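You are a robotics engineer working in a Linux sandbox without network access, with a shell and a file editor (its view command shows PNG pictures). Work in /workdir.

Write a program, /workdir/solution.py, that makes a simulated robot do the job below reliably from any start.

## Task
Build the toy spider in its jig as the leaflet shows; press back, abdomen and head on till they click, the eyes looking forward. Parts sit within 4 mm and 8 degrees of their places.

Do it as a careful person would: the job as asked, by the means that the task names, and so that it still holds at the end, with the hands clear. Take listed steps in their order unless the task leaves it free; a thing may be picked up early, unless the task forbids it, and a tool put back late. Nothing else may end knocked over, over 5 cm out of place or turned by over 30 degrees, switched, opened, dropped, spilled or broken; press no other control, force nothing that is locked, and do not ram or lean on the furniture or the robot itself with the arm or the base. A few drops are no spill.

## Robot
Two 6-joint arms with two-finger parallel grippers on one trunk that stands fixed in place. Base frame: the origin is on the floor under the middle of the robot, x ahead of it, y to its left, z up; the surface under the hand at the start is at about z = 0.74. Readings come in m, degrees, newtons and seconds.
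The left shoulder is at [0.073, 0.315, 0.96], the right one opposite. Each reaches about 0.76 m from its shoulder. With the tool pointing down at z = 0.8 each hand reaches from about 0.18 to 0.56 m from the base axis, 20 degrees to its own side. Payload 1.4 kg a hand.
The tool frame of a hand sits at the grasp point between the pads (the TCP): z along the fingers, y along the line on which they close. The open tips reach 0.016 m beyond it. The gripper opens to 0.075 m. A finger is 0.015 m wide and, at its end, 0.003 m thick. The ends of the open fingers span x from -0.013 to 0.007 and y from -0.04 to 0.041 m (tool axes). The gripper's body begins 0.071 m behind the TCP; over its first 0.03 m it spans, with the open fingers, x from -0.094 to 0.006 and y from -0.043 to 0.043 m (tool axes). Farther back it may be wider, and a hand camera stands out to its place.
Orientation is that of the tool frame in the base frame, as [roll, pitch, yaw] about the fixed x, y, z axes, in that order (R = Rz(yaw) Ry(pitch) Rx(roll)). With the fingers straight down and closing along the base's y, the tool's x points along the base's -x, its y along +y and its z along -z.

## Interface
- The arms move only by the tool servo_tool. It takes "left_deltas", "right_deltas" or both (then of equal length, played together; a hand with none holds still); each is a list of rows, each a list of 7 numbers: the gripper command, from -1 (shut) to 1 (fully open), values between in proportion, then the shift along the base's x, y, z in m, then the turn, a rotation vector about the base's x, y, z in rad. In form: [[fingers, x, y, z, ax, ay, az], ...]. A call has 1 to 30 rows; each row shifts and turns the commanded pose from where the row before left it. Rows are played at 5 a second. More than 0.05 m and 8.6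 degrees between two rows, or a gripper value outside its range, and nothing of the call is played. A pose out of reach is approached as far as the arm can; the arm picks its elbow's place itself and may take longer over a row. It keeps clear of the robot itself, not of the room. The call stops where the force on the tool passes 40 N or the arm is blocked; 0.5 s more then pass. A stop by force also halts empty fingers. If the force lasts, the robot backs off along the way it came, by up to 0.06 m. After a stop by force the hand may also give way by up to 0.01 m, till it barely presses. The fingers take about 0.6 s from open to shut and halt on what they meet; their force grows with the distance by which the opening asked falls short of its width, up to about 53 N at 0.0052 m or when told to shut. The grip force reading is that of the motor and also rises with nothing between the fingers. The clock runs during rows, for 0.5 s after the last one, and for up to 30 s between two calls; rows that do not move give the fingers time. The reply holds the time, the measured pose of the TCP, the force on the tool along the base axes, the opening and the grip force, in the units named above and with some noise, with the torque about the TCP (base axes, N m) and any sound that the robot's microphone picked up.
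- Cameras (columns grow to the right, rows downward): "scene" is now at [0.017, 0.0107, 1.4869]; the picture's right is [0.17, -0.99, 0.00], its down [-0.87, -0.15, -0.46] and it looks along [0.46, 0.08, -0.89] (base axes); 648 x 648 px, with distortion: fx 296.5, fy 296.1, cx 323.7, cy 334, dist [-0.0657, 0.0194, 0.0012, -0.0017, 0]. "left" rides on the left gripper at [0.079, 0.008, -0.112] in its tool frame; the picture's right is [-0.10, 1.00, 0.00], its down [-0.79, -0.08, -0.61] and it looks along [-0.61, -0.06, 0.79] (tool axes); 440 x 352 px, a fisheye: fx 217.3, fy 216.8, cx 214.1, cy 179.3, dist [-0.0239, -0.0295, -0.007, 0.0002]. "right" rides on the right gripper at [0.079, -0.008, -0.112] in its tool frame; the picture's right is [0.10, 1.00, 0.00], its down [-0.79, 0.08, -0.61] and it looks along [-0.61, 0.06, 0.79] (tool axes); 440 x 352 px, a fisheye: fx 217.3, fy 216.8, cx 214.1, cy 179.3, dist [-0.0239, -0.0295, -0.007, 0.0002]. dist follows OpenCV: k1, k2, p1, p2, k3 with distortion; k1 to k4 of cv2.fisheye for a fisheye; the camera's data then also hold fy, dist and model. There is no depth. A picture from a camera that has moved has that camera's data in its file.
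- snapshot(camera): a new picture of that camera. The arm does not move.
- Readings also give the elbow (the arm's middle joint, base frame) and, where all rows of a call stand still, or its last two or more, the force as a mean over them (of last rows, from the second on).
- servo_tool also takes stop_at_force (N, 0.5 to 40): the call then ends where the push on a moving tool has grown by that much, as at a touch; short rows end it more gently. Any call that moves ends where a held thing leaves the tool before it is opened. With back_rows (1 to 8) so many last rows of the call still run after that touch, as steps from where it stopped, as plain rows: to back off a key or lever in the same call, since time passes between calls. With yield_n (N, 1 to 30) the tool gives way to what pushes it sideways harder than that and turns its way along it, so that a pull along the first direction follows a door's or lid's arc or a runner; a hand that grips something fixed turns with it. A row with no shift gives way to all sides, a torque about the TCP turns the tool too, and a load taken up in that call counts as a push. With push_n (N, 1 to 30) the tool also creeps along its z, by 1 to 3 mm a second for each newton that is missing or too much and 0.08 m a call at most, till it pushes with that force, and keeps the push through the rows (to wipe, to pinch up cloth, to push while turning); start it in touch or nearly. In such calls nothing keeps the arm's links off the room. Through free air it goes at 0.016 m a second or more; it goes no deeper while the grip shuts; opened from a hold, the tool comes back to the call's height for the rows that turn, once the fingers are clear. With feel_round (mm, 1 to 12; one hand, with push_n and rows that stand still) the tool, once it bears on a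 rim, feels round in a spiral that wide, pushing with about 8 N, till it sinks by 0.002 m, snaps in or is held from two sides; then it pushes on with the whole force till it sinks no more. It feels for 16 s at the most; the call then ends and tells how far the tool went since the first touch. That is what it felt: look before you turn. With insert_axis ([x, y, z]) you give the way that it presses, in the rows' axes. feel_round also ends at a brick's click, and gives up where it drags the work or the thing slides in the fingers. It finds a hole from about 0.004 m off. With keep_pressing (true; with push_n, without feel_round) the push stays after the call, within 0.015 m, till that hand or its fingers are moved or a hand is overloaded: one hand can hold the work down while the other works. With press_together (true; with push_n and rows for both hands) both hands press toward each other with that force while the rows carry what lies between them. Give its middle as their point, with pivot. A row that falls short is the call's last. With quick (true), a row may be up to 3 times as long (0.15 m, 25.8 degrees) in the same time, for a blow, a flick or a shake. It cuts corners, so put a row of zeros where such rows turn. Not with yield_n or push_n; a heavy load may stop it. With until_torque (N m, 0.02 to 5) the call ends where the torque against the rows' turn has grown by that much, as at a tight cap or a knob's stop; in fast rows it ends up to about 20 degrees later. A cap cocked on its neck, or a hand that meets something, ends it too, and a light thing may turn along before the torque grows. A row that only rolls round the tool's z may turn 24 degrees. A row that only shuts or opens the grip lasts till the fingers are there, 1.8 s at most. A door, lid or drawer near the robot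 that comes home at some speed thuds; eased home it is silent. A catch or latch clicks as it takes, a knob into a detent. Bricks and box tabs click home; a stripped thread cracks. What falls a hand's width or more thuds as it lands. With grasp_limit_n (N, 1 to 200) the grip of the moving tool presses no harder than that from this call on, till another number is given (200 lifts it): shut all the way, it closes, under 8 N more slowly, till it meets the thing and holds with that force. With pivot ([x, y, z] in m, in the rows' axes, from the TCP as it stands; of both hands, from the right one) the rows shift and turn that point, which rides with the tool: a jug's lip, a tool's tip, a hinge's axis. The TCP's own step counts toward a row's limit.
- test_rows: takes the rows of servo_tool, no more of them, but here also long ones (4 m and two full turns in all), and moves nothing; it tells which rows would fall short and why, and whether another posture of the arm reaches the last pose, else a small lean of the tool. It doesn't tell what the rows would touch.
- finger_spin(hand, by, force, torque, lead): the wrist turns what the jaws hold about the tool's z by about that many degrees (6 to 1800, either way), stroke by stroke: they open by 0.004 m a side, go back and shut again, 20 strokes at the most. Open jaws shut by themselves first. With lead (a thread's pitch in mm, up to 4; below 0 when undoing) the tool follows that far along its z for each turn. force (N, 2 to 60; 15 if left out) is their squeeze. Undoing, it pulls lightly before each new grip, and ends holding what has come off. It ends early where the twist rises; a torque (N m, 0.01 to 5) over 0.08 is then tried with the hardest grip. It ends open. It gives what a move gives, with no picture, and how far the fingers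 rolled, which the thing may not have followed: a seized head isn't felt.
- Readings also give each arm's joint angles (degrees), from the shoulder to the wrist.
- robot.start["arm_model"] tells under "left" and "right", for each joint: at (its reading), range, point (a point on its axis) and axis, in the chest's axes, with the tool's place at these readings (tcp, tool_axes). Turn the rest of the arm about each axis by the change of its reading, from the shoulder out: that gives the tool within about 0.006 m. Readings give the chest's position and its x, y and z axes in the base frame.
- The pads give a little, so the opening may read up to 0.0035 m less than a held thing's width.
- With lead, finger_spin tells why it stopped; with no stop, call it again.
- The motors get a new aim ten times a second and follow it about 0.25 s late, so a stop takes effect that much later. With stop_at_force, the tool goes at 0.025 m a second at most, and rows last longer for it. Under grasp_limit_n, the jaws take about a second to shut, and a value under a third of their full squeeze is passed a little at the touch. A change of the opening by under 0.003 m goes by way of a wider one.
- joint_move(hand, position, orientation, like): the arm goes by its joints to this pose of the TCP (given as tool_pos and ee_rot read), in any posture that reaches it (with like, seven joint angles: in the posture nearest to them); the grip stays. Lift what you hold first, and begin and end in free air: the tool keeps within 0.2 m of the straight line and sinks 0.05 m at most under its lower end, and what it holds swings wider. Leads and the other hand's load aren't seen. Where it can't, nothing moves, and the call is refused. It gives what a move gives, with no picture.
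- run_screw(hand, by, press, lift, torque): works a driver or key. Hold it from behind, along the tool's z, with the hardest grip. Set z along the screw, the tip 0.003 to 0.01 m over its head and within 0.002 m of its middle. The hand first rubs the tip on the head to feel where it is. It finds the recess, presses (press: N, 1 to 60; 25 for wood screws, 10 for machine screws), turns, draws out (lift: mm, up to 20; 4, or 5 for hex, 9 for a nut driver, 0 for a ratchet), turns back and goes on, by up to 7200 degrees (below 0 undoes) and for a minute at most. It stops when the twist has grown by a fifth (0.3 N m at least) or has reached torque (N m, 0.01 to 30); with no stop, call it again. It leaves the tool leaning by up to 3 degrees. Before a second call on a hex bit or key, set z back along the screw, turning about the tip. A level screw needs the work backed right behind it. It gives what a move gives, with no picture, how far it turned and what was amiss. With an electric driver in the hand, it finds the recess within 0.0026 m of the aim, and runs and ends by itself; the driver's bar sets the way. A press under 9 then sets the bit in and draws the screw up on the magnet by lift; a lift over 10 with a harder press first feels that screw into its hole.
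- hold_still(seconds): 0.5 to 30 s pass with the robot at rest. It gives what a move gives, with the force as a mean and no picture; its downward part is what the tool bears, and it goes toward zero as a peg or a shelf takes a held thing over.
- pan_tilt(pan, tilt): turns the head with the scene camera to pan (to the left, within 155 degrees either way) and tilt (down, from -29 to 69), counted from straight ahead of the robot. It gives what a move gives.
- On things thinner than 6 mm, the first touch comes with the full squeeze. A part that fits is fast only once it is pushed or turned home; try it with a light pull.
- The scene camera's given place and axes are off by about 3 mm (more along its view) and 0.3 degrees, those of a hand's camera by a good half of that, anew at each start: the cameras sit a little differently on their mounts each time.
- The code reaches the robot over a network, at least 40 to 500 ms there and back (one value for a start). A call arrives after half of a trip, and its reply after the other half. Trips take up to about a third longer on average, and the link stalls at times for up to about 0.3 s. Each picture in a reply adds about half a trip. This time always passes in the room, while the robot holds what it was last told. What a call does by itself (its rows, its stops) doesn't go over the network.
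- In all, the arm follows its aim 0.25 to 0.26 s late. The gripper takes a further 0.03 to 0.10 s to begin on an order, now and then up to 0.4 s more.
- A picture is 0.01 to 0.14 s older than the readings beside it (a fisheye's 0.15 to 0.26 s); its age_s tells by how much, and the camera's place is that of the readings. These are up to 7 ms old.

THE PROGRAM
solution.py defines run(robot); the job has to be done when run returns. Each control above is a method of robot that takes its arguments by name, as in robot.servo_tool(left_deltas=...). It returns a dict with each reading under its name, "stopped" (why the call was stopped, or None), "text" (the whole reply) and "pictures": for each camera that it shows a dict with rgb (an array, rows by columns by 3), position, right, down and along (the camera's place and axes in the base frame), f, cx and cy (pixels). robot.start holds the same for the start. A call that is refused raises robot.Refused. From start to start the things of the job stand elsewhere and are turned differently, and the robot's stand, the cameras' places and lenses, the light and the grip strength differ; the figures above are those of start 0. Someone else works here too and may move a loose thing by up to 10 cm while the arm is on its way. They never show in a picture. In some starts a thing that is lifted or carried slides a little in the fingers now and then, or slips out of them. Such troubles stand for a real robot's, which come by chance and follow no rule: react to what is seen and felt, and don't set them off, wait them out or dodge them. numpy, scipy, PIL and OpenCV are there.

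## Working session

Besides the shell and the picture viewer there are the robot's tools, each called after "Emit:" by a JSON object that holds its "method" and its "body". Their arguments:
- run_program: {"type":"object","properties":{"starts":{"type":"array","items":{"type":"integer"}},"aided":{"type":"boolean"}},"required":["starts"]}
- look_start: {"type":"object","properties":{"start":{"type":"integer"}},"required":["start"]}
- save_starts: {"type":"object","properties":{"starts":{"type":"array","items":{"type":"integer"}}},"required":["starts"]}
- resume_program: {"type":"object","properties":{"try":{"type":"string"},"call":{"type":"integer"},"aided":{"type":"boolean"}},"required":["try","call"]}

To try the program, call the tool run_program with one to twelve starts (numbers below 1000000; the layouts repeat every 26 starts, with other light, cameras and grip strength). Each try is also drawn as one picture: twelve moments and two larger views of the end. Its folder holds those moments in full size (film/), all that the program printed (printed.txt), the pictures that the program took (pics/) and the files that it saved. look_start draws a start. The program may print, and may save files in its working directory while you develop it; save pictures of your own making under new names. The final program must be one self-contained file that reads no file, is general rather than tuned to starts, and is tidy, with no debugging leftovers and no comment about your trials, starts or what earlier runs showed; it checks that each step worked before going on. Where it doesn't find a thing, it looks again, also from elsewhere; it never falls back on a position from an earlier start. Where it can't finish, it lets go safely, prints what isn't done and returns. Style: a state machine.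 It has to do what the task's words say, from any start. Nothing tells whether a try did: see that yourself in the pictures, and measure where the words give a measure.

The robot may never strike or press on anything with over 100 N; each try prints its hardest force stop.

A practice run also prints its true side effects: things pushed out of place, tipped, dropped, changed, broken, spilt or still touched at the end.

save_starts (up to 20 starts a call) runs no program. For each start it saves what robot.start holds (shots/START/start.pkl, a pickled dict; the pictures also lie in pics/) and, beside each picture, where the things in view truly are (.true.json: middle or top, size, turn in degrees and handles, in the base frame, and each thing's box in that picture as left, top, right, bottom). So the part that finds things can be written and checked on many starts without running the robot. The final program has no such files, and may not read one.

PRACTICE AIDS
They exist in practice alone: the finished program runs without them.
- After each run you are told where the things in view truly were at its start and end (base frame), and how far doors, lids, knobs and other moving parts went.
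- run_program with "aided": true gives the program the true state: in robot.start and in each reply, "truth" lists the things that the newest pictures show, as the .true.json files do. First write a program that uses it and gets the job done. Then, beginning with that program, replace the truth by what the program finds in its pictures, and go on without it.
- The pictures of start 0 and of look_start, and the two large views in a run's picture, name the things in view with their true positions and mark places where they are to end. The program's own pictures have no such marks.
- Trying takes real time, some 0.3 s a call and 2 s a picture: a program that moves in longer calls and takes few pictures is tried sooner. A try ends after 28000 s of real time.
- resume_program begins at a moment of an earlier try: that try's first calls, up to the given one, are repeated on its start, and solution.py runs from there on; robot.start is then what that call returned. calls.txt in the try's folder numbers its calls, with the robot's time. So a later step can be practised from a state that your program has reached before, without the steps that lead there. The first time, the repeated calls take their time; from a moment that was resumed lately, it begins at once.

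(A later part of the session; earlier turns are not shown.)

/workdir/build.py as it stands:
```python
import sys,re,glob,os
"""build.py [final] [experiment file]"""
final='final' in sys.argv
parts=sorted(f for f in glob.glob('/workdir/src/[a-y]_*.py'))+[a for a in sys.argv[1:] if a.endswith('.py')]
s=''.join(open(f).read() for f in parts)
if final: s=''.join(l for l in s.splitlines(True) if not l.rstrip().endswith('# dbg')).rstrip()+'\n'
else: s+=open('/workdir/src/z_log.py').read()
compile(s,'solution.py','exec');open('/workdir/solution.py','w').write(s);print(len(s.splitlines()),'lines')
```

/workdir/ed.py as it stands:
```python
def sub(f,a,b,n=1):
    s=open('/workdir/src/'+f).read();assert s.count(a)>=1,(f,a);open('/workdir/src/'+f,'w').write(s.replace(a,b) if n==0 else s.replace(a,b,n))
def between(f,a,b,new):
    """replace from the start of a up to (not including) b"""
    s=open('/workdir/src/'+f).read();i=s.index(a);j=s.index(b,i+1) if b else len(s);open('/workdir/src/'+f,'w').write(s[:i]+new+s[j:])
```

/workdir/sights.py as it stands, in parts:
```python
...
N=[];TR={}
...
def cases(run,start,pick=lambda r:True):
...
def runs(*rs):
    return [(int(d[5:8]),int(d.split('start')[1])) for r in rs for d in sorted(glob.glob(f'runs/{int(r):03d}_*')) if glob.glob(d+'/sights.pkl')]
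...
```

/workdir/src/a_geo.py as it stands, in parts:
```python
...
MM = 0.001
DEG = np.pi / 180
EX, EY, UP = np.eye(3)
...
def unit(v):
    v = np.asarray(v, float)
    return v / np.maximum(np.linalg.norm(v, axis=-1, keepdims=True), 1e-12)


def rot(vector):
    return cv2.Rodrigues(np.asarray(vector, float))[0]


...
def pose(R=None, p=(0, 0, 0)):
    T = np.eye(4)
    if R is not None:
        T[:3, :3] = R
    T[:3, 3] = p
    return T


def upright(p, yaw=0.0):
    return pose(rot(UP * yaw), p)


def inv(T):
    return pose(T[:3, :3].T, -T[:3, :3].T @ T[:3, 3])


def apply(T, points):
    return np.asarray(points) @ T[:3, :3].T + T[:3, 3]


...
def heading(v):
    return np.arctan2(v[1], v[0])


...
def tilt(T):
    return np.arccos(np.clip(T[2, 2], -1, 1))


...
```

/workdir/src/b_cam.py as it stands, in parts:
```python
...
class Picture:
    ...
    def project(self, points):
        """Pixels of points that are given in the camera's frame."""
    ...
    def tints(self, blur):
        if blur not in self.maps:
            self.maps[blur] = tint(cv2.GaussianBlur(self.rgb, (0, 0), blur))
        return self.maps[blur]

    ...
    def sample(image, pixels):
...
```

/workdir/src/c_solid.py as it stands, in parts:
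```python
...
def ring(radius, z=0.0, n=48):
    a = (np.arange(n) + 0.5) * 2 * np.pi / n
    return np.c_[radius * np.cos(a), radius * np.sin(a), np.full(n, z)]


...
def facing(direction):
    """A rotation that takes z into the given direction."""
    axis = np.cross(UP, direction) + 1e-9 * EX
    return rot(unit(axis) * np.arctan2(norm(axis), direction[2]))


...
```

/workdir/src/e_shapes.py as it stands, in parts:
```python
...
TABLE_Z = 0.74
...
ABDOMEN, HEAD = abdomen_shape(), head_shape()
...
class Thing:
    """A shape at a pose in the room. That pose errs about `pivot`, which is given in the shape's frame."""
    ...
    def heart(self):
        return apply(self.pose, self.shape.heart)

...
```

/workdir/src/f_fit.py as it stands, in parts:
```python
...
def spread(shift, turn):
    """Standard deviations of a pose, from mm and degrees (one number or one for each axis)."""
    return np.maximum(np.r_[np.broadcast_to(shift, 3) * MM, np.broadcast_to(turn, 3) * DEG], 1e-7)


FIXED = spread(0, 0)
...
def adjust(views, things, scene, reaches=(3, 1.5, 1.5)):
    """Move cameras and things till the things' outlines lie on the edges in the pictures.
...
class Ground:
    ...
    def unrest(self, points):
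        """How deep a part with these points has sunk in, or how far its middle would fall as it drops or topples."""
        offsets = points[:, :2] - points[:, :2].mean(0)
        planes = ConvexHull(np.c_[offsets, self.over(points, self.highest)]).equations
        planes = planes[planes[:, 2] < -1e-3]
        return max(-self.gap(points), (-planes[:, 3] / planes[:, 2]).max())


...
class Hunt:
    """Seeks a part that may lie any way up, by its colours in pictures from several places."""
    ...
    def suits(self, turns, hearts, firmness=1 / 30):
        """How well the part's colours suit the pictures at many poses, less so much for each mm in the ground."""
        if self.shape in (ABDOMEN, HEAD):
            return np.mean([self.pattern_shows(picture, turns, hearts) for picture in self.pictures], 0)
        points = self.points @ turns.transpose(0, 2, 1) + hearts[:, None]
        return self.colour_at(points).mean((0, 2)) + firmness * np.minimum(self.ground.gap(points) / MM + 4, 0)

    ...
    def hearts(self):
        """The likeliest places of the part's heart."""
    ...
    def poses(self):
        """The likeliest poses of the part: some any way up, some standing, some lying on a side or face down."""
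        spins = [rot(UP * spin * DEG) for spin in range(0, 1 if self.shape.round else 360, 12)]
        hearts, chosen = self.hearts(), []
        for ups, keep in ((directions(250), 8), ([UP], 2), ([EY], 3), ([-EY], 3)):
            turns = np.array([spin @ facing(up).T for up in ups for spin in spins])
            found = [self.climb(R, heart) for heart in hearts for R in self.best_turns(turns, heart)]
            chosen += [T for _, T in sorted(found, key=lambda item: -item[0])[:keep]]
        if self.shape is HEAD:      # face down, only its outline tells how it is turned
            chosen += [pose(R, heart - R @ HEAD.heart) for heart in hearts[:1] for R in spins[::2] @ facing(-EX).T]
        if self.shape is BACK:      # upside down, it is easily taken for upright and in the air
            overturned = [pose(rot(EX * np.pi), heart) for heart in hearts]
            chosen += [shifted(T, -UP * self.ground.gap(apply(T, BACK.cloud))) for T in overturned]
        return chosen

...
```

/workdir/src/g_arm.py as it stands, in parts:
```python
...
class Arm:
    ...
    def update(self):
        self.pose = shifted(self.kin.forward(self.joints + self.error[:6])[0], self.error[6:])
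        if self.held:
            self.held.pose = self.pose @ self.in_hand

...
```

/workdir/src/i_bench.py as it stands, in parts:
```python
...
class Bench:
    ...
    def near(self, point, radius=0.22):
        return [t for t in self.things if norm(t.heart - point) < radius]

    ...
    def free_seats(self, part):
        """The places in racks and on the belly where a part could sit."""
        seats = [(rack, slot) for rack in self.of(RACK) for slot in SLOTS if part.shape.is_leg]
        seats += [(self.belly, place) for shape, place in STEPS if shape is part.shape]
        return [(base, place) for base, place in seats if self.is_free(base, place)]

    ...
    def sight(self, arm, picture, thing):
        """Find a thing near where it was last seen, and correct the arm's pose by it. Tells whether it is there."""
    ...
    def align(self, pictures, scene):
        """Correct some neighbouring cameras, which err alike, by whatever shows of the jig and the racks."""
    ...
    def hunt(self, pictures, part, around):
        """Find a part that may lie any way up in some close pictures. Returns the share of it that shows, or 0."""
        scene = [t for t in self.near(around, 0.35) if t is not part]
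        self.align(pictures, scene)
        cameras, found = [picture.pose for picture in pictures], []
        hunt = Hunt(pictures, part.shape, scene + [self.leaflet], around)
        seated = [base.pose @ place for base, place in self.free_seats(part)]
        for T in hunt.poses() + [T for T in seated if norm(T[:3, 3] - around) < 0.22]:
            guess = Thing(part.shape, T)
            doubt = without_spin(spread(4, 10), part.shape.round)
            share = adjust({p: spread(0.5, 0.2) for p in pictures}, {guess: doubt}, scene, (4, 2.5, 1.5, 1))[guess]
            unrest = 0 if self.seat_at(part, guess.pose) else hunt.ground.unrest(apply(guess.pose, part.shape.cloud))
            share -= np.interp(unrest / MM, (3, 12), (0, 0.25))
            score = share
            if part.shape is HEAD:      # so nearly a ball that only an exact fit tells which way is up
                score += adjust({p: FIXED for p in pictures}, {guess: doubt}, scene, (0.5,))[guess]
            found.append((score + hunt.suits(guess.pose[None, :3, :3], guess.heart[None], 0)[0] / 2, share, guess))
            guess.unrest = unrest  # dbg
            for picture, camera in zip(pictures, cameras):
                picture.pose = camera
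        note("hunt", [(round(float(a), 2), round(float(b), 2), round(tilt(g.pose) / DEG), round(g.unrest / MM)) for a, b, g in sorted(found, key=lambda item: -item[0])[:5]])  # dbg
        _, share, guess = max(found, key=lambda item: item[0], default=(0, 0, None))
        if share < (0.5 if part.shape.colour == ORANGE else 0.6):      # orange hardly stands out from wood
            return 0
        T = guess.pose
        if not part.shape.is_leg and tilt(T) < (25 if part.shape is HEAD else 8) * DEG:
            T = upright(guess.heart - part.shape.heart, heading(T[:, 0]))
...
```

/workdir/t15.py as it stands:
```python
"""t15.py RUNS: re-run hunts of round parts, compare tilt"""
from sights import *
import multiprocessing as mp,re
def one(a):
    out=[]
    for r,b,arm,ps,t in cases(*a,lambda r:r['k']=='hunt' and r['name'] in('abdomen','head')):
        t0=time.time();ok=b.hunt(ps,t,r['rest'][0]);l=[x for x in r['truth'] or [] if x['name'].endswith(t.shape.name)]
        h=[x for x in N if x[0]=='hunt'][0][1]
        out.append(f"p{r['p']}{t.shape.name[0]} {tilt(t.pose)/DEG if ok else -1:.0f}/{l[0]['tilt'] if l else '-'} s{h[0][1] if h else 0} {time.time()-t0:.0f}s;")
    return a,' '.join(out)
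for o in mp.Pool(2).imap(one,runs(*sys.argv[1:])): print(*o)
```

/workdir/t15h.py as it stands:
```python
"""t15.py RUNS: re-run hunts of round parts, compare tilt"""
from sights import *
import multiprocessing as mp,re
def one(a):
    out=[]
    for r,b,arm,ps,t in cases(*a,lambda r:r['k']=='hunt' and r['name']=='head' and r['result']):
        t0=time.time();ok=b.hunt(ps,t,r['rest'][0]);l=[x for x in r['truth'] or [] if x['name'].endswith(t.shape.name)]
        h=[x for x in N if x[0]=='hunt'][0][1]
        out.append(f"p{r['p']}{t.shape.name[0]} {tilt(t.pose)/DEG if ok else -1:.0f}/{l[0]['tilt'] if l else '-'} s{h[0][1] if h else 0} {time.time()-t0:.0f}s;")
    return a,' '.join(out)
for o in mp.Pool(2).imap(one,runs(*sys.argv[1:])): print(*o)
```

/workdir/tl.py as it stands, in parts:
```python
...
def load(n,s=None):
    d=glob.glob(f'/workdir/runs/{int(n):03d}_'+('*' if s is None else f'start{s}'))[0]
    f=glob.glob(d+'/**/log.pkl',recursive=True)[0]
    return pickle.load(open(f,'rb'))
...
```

View /workdir/v/a.png

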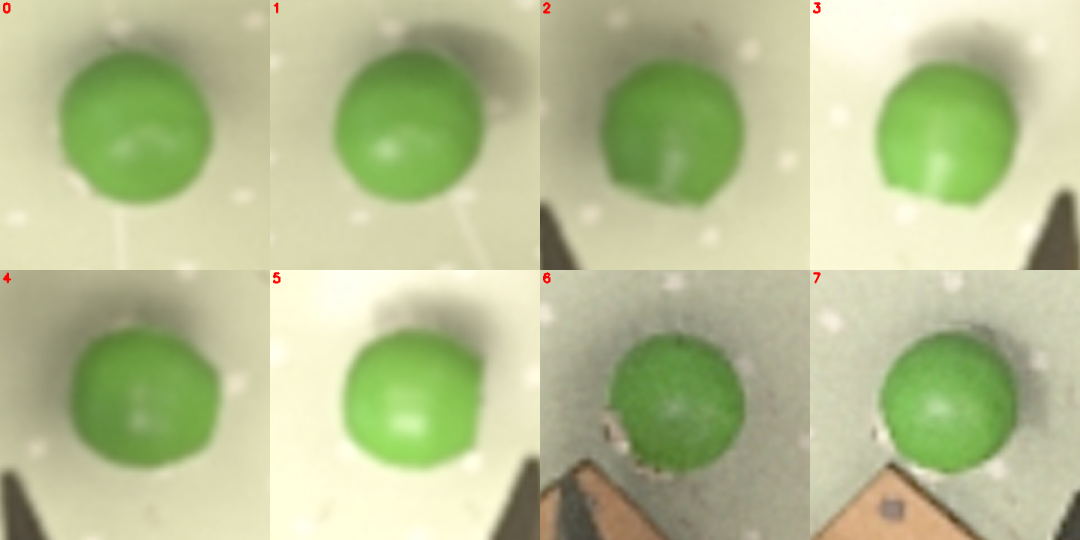

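```bash
cd /workdir && cat > t28.py <<'E'
"""dump head hunt candidates"""
from sights import *
import multiprocessing as mp
LAB={(27,172,79):0,(27,172,90):87,(27,172,97):87,(27,172,104):0,(27,168,84):0}
def cands(b,ps,part,around,align=True):
    scene=[t for t in b.near(around,.35) if t is not part]
    if align: b.align(ps,scene)
    cams=[p.pose for p in ps];h=Hunt(ps,HEAD,scene+[b.leaflet],around);out=[];P=h.poses();hs=h.hearts()
    n=len(P);P+=[upright(hs[0]-HEAD.heart,a*DEG) for a in range(0,360,24)] if hs else []
    for i,T in enumerate(P):
        g=Thing(HEAD,T);doubt=spread(4,10) if i<n else spread(4,(1,1,10))
        sh=adjust({p:spread(.5,.2) for p in ps},{g:doubt},scene,(4,2.5,1.5,1))[g];un=h.ground.unrest(apply(g.pose,HEAD.cloud))
        ex=adjust({p:FIXED for p in ps},{g:doubt},scene,(.5,))[g];pat=h.suits(g.pose[None,:3,:3],g.heart[None],0)[0]
        hv=[];hc=[]
        for p in ps:
            X=inv(p.pose)@g.pose;hv.append(unit(X[:3,3])@X[:3,2]);L=p.tints(.7)[...,0]
            hc.append(np.median(p.sample(L,p.project(apply(X,ring(7*MM,n=12)))))-np.median(p.sample(L,p.project(apply(X,ring(2*MM,n=8))))))
        out.append((tilt(g.pose)/DEG,sh,ex,pat,un/MM,np.mean(hv),np.mean(hc),i>=n,heading(g.pose[:,0])/DEG))
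        for p,c in zip(ps,cams): p.pose=c
    return np.array(out)
def one(a):
    out={}
    for r,b,arm,ps,t in cases(*a,lambda r:r['k']=='hunt' and r['name']=='head' and r['result']):
        l=[x for x in r['truth'] or [] if x['name'].endswith('head')];tr=l[0]['tilt'] if l else LAB.get((*a,r['p']))
        if tr is not None: out[(*a,r['p'])]=(tr,cands(b,ps,t,r['rest'][0]))
    if a[0]>=26:
        S=[c for c in cases(*a,lambda r:r['k']=='sight' and r['name']=='head' and r['result'])][:2]
        if len(S)==2 and S[1][0]['p']==S[0][0]['p']+1 and tilt(S[0][4].pose)<DEG:
            ps=[]
            for r,b,arm,(p,),t in S: del N[:];b.sight(arm,p,t);ps.append(p)
            if [n for n in N if n[0]=='eyes'][0][2]<.2: out[(*a,-r['p'])]=(0,cands(b,ps,t,t.heart,False))
    return out
if __name__=='__main__':
    D={}
    for o in mp.Pool(2).imap(one,runs(21,22,24,25,26,27)): D.update(o)
    pickle.dump(D,open('heads.pkl','wb'));print(len(D))
E
time python3 t28.py
cat > t29.py <<'E'
import pickle,numpy as np
D=pickle.load(open('heads.pkl','rb'))
for k,(tr,C) in D.items():
    if not len(C): continue
    t,sh,ex,pat,un,hv,hc,new,_=C.T
    s=sh-np.interp(un,(3,12),(0,.25))+ex+pat/2
    ok=np.abs(t-tr)<25
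    if not ok.any(): print(k,tr,'none');continue
    if ok.all(): continue
    a=np.where(ok,s,-9).argmax();b=np.where(~ok,s,-9).argmax()
    up=np.where(t<25,s,-9).max()
    if s[a]-s[b]<.15 or (tr>25 and s[a]-up<.3): print(k,tr,f'gap {s[a]-s[b]:.2f} up {s[a]-up:.2f}',*[f'| t{t[i]:.0f} {sh[i]:.2f} {ex[i]:.2f} p{pat[i]:.2f} u{un[i]:.0f} h{hv[i]:.1f},{hc[i]:.2f}'+'N'*int(new[i]) for i in (a,b)])
E
python3 t29.py
```

```text
Still running in the background as job /tmp/bash_jobs.1000/41e27a78aa99 (pid 11212).
```

```bash
cat /tmp/bash_jobs.1000/41e27a78aa99/stdout; tail -5 /tmp/bash_jobs.1000/41e27a78aa99/stderr
```

```text
53
(21, 0, 171) 119 gap 0.09 up 0.09 | t118 0.96 0.70 p0.52 u1 h0.1,0.07 | t18 0.88 0.69 p0.54 u1 h-0.8,-0.24
(21, 0, 176) 119 gap 0.14 up 0.14 | t117 0.94 0.73 p0.50 u1 h0.1,0.07 | t19 0.87 0.64 p0.54 u2 h-0.8,-0.23
(21, 0, 183) 90 gap 0.14 up 0.68 | t93 0.92 0.82 p0.65 u1 h0.4,0.38 | t46 0.89 0.74 p0.57 u2 h-0.9,-0.03
(24, 15, 40) 90 gap 0.21 up 0.25 | t92 0.96 0.88 p-0.02 u1 h0.0,0.03 | t33 0.88 0.70 p0.10 u1 h-0.9,-0.07
(24, 15, 50) 90 gap 0.12 up 0.12 | t91 0.98 0.87 p-0.00 u0 h-0.2,0.01 | t21 0.95 0.78 p0.06 u4 h-0.9,-0.05
(24, 18, 47) 91 gap 0.10 up 0.16 | t94 0.96 0.83 p-0.02 u1 h0.0,0.05 | t54 0.94 0.72 p0.04 u1 h-0.7,-0.01
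(24, 3, 44) 97 gap 0.06 up 0.06 | t94 0.93 0.86 p0.01 u5 h0.1,0.03 | t12 0.93 0.73 p0.08 u1 h-1.0,-0.00
(24, 3, 50) 97 gap -0.07 up -0.07 | t73 0.90 0.79 p0.03 u4 h-0.3,0.06 | t25 0.96 0.74 p0.06 u3 h-0.9,-0.05
(24, 3, 56) 97 gap 0.13 up 0.15 | t103 0.95 0.84 p0.01 u2 h0.2,0.09 | t26 0.94 0.70 p0.05 u2 h-0.9,-0.06
(24, 3, 62) 97 gap 0.14 up 0.15 | t102 0.97 0.84 p0.00 u2 h0.2,0.08 | t25 0.93 0.71 p0.06 u1 h-0.9,-0.05
(24, 3, 69) 97 gap 0.14 up 0.24 | t103 0.96 0.81 p0.01 u2 h0.2,0.08 | t27 0.89 0.73 p0.06 u1 h-0.9,-0.04
(24, 3, 83) 91 gap 0.26 up 0.26 | t94 0.98 0.90 p0.07 u1 h0.2,0.10 | t13 0.88 0.73 p0.07 u3 h-0.9,-0.00
(24, 6, 46) 47 gap 0.14 up 0.70 | t44 0.91 0.69 p0.42 u1 h-0.8,-0.05 | t100 0.82 0.65 p0.39 u-0 h0.1,0.06
(24, 9, 44) 166 gap 0.21 up 0.21 | t168 0.99 0.86 p0.56 u2 h0.8,0.58 | t12 0.98 0.94 p0.02 u3 h-0.9,-0.03
(24, 9, 68) 0 gap 0.12 up 0.00 | t0 0.98 0.93 p0.05 u5 h-0.9,-0.01N | t37 0.96 0.84 p0.06 u6 h-0.9,-0.05
(25, 1, 44) 92 gap 0.13 up 0.34 | t94 0.93 0.78 p0.23 u3 h0.3,0.18 | t43 0.86 0.70 p0.27 u2 h-0.9,-0.01
(25, 13, 48) 123 gap 0.09 up 0.18 | t124 0.95 0.76 p0.06 u2 h0.2,0.17 | t68 0.93 0.72 p-0.00 u0 h-0.8,-0.04
(25, 13, 55) 90 gap 0.23 up 0.23 | t91 0.94 0.88 p-0.01 u2 h0.0,0.09 | t56 0.87 0.72 p0.01 u1 h-0.8,-0.07
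(25, 16, 150) 166 gap 0.26 up 0.29 | t168 0.93 0.84 p0.57 u3 h0.9,0.62 | t59 0.94 0.85 p0.00 u3 h-0.8,0.23
(25, 16, 164) 60 gap 0.08 up 0.08 | t57 0.90 0.71 p0.21 u2 h-0.8,-0.08 | t22 0.87 0.70 p0.14 u4 h-0.8,-0.01
(25, 16, 180) 0 gap 0.04 up 0.00 | t1 0.96 0.87 p0.05 u4 h-0.9,-0.01N | t44 0.96 0.84 p0.04 u4 h-0.9,-0.02
(26, 159, -8) 0 gap 0.09 up 0.00 | t4 0.75 0.57 p0.10 u1 h-0.6,-0.00 | t74 0.71 0.52 p0.10 u1 h-0.6,-0.04
(27, 171, -79) 0 gap -0.12 up 0.00 | t14 0.42 0.35 p0.05 u2 h-0.8,-0.02 | t63 0.54 0.41 p0.04 u5 h-0.6,0.07
(27, 172, 79) 0 gap 0.06 up 0.00 | t1 0.99 0.96 p0.00 u4 h-0.8,-0.01N | t79 0.98 0.92 p0.00 u4 h-0.8,0.02
(27, 172, 90) 87 gap -0.15 up -0.15 | t64 0.91 0.69 p-0.00 u2 h-0.8,-0.06 | t0 0.95 0.79 p0.01 u0 h-0.9,-0.03N
(27, 172, 97) 87 gap 0.20 up 0.20 | t89 0.99 0.93 p-0.01 u5 h-0.2,0.01 | t24 0.92 0.69 p0.07 u1 h-0.9,-0.04
(27, 172, 104) 0 gap 0.12 up 0.00 | t1 0.95 0.90 p0.11 u4 h-0.9,-0.02N | t54 0.95 0.83 p0.09 u6 h-0.9,-0.05
(27, 173, -77) 0 gap -0.02 up 0.00 | t1 0.84 0.69 p0.05 u1 h-0.6,-0.00N | t25 0.87 0.68 p0.06 u3 h-0.9,0.00
(27, 177, -8) 0 gap 0.10 up 0.00 | t1 0.96 0.77 p0.02 u0 h-0.6,-0.01N | t95 0.85 0.79 p-0.00 u2 h-0.8,-0.05

real	10m27.289s
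user	19m52.371s
sys	0m27.536s
```

```bash
cd /workdir && python3 - <<'E'
from ed import *
sub('f_fit.py','''        if self.shape is HEAD:      # face down, only its outline tells how it is turned
            chosen += [pose(R, heart - R @ HEAD.heart) for heart in hearts[:1] for R in spins[::2] @ facing(-EX).T]
''','''        if self.shape is HEAD:      # with its eyes out of sight, only its outline tells how it is turned
            turns = [spin @ rot(EY * nod * DEG) for nod in (0, 90, 120) for spin in spins[::2]]
            chosen += [pose(R, heart - R @ HEAD.heart) for heart in hearts[:1] for R in turns]
''')
sub('i_bench.py','''                score += adjust({p: FIXED for p in pictures}, {guess: doubt}, scene, (0.5,))[guess]
''','''                score += adjust({p: FIXED for p in pictures}, {guess: doubt}, scene, (0.5,))[guess]
            if stood and tilt(guess.pose) < 15 * DEG:      # what stood on the table most likely still stands
                score += 0.08
''')
sub('i_bench.py','''        seated = [base.pose @ place for base, place in self.free_seats(part)]
''','''        seated = [base.pose @ place for base, place in self.free_seats(part)]
        stood = tilt(part.pose) < DEG and part.pose[2, 3] < TABLE_Z + 8 * MM
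''')
E
sed -i "s/^for o in mp.Pool(2).imap(one,runs(\*sys.argv\[1:\])): print(\*o)/for o in mp.Pool(2).imap(one,runs(*sys.argv[1:])): o[1] and print(*o,flush=True)/" t15h.py; sed -i "s/ s{h\[0\]\[1\] if h else 0} {time.time()-t0:.0f}s;/;/" t15h.py; time timeout 570 python3 t15h.py 27 25 24 22 21
```

```text
(27, 168) p84h 0/-;
(27, 172) p79h 0/-; p90h 0/-; p97h 89/-; p104h 0/-;
(25, 1) p13h 0/0; p44h 94/92; p51h 0/0;
(25, 10) p42h 0/0;
(25, 13) p48h 121/123; p55h 91/90; p62h 0/0;
(25, 16) p143h 164/166; p150h 168/166; p157h 168/166; p164h 57/60; p171h 120/119; p180h 0/0;
(25, 19) p69h 0/0;
(25, 22) p64h 0/0;
(25, 4) p53h 0/0;
(25, 7) p13h 0/0;
(24, 0) p36h 0/0;
(24, 12) p44h 121/119; p51h 0/0;
(24, 15) p40h 92/90; p50h 91/90;
(24, 18) p47h 94/91; p55h 165/166; p64h 59/59; p71h 0/0;
(24, 3) p44h 94/97; p50h 0/97; p56h 103/97; p62h 103/97; p69h 103/97; p83h 94/91; p90h 0/0;
(24, 6) p46h 44/47; p53h 0/0;
real	9m30.016s
user	0m1.505s
sys	0m0.122s
```

```bash
cd /workdir && pkill -f t15h.py; cp -r src old/src_ctx9c && python3 build.py final && cp solution.py old/final_9c.py
python3 -m pyflakes solution.py 2>/dev/null; grep -n -i -E "dbg|note\(|trace\(|mishap|truth|open\(|pickle|\bstarts?\b [0-9]|trial|earlier run|TODO:" solution.py; awk 'length>120' solution.py | wc -l; head -40 solution.py; grep -n "^import\|^from" solution.py; python3 -c "import solution"
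```

```text
1924 lines
0
"""Builds the toy spider in its jig: short legs, long legs, back, abdomen and head, in the leaflet's order.

The head camera finds the kit. The hand cameras then fit the outlines of known shapes to their pictures, which gives
the poses of the parts and corrects the soft arms' readings. The job is the state machine `Builder`:

    CHOOSE -> SURVEY, CALIBRATE, SEARCH or INSPECT -> CHOOSE
    CHOOSE -> FETCH or PLAN -> APPROACH -> PICK -> LIFT -> CARRY
    CARRY -> AIM -> INSERT (a leg) or PRESS (till it clicks) -> RELEASE -> CHOOSE
    CARRY -> SET_DOWN (to grasp the part anew) -> RELEASE -> CHOOSE
    a step that fails -> RECOVER -> CHOOSE, CARRY, PUT_ASIDE or LET_GO
    CHOOSE -> FINISH -> DONE
"""

import collections
import enum
import itertools

import cv2
import numpy as np
from scipy.optimize import linear_sum_assignment
from scipy.spatial import ConvexHull, cKDTree
from scipy.spatial.transform import Rotation

MM = 0.001
DEG = np.pi / 180
EX, EY, UP = np.eye(3)
HANDS = ("left", "right")


# ---------------------------------------------------------------- rigid motions

def unit(v):
    v = np.asarray(v, float)
    return v / np.maximum(np.linalg.norm(v, axis=-1, keepdims=True), 1e-12)


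def rot(vector):
    return cv2.Rodrigues(np.asarray(vector, float))[0]


14:import collections
15:import enum
16:import itertools
18:import cv2
19:import numpy as np
20:from scipy.optimize import linear_sum_assignment
21:from scipy.spatial import ConvexHull, cKDTree
22:from scipy.spatial.transform import Rotation
```

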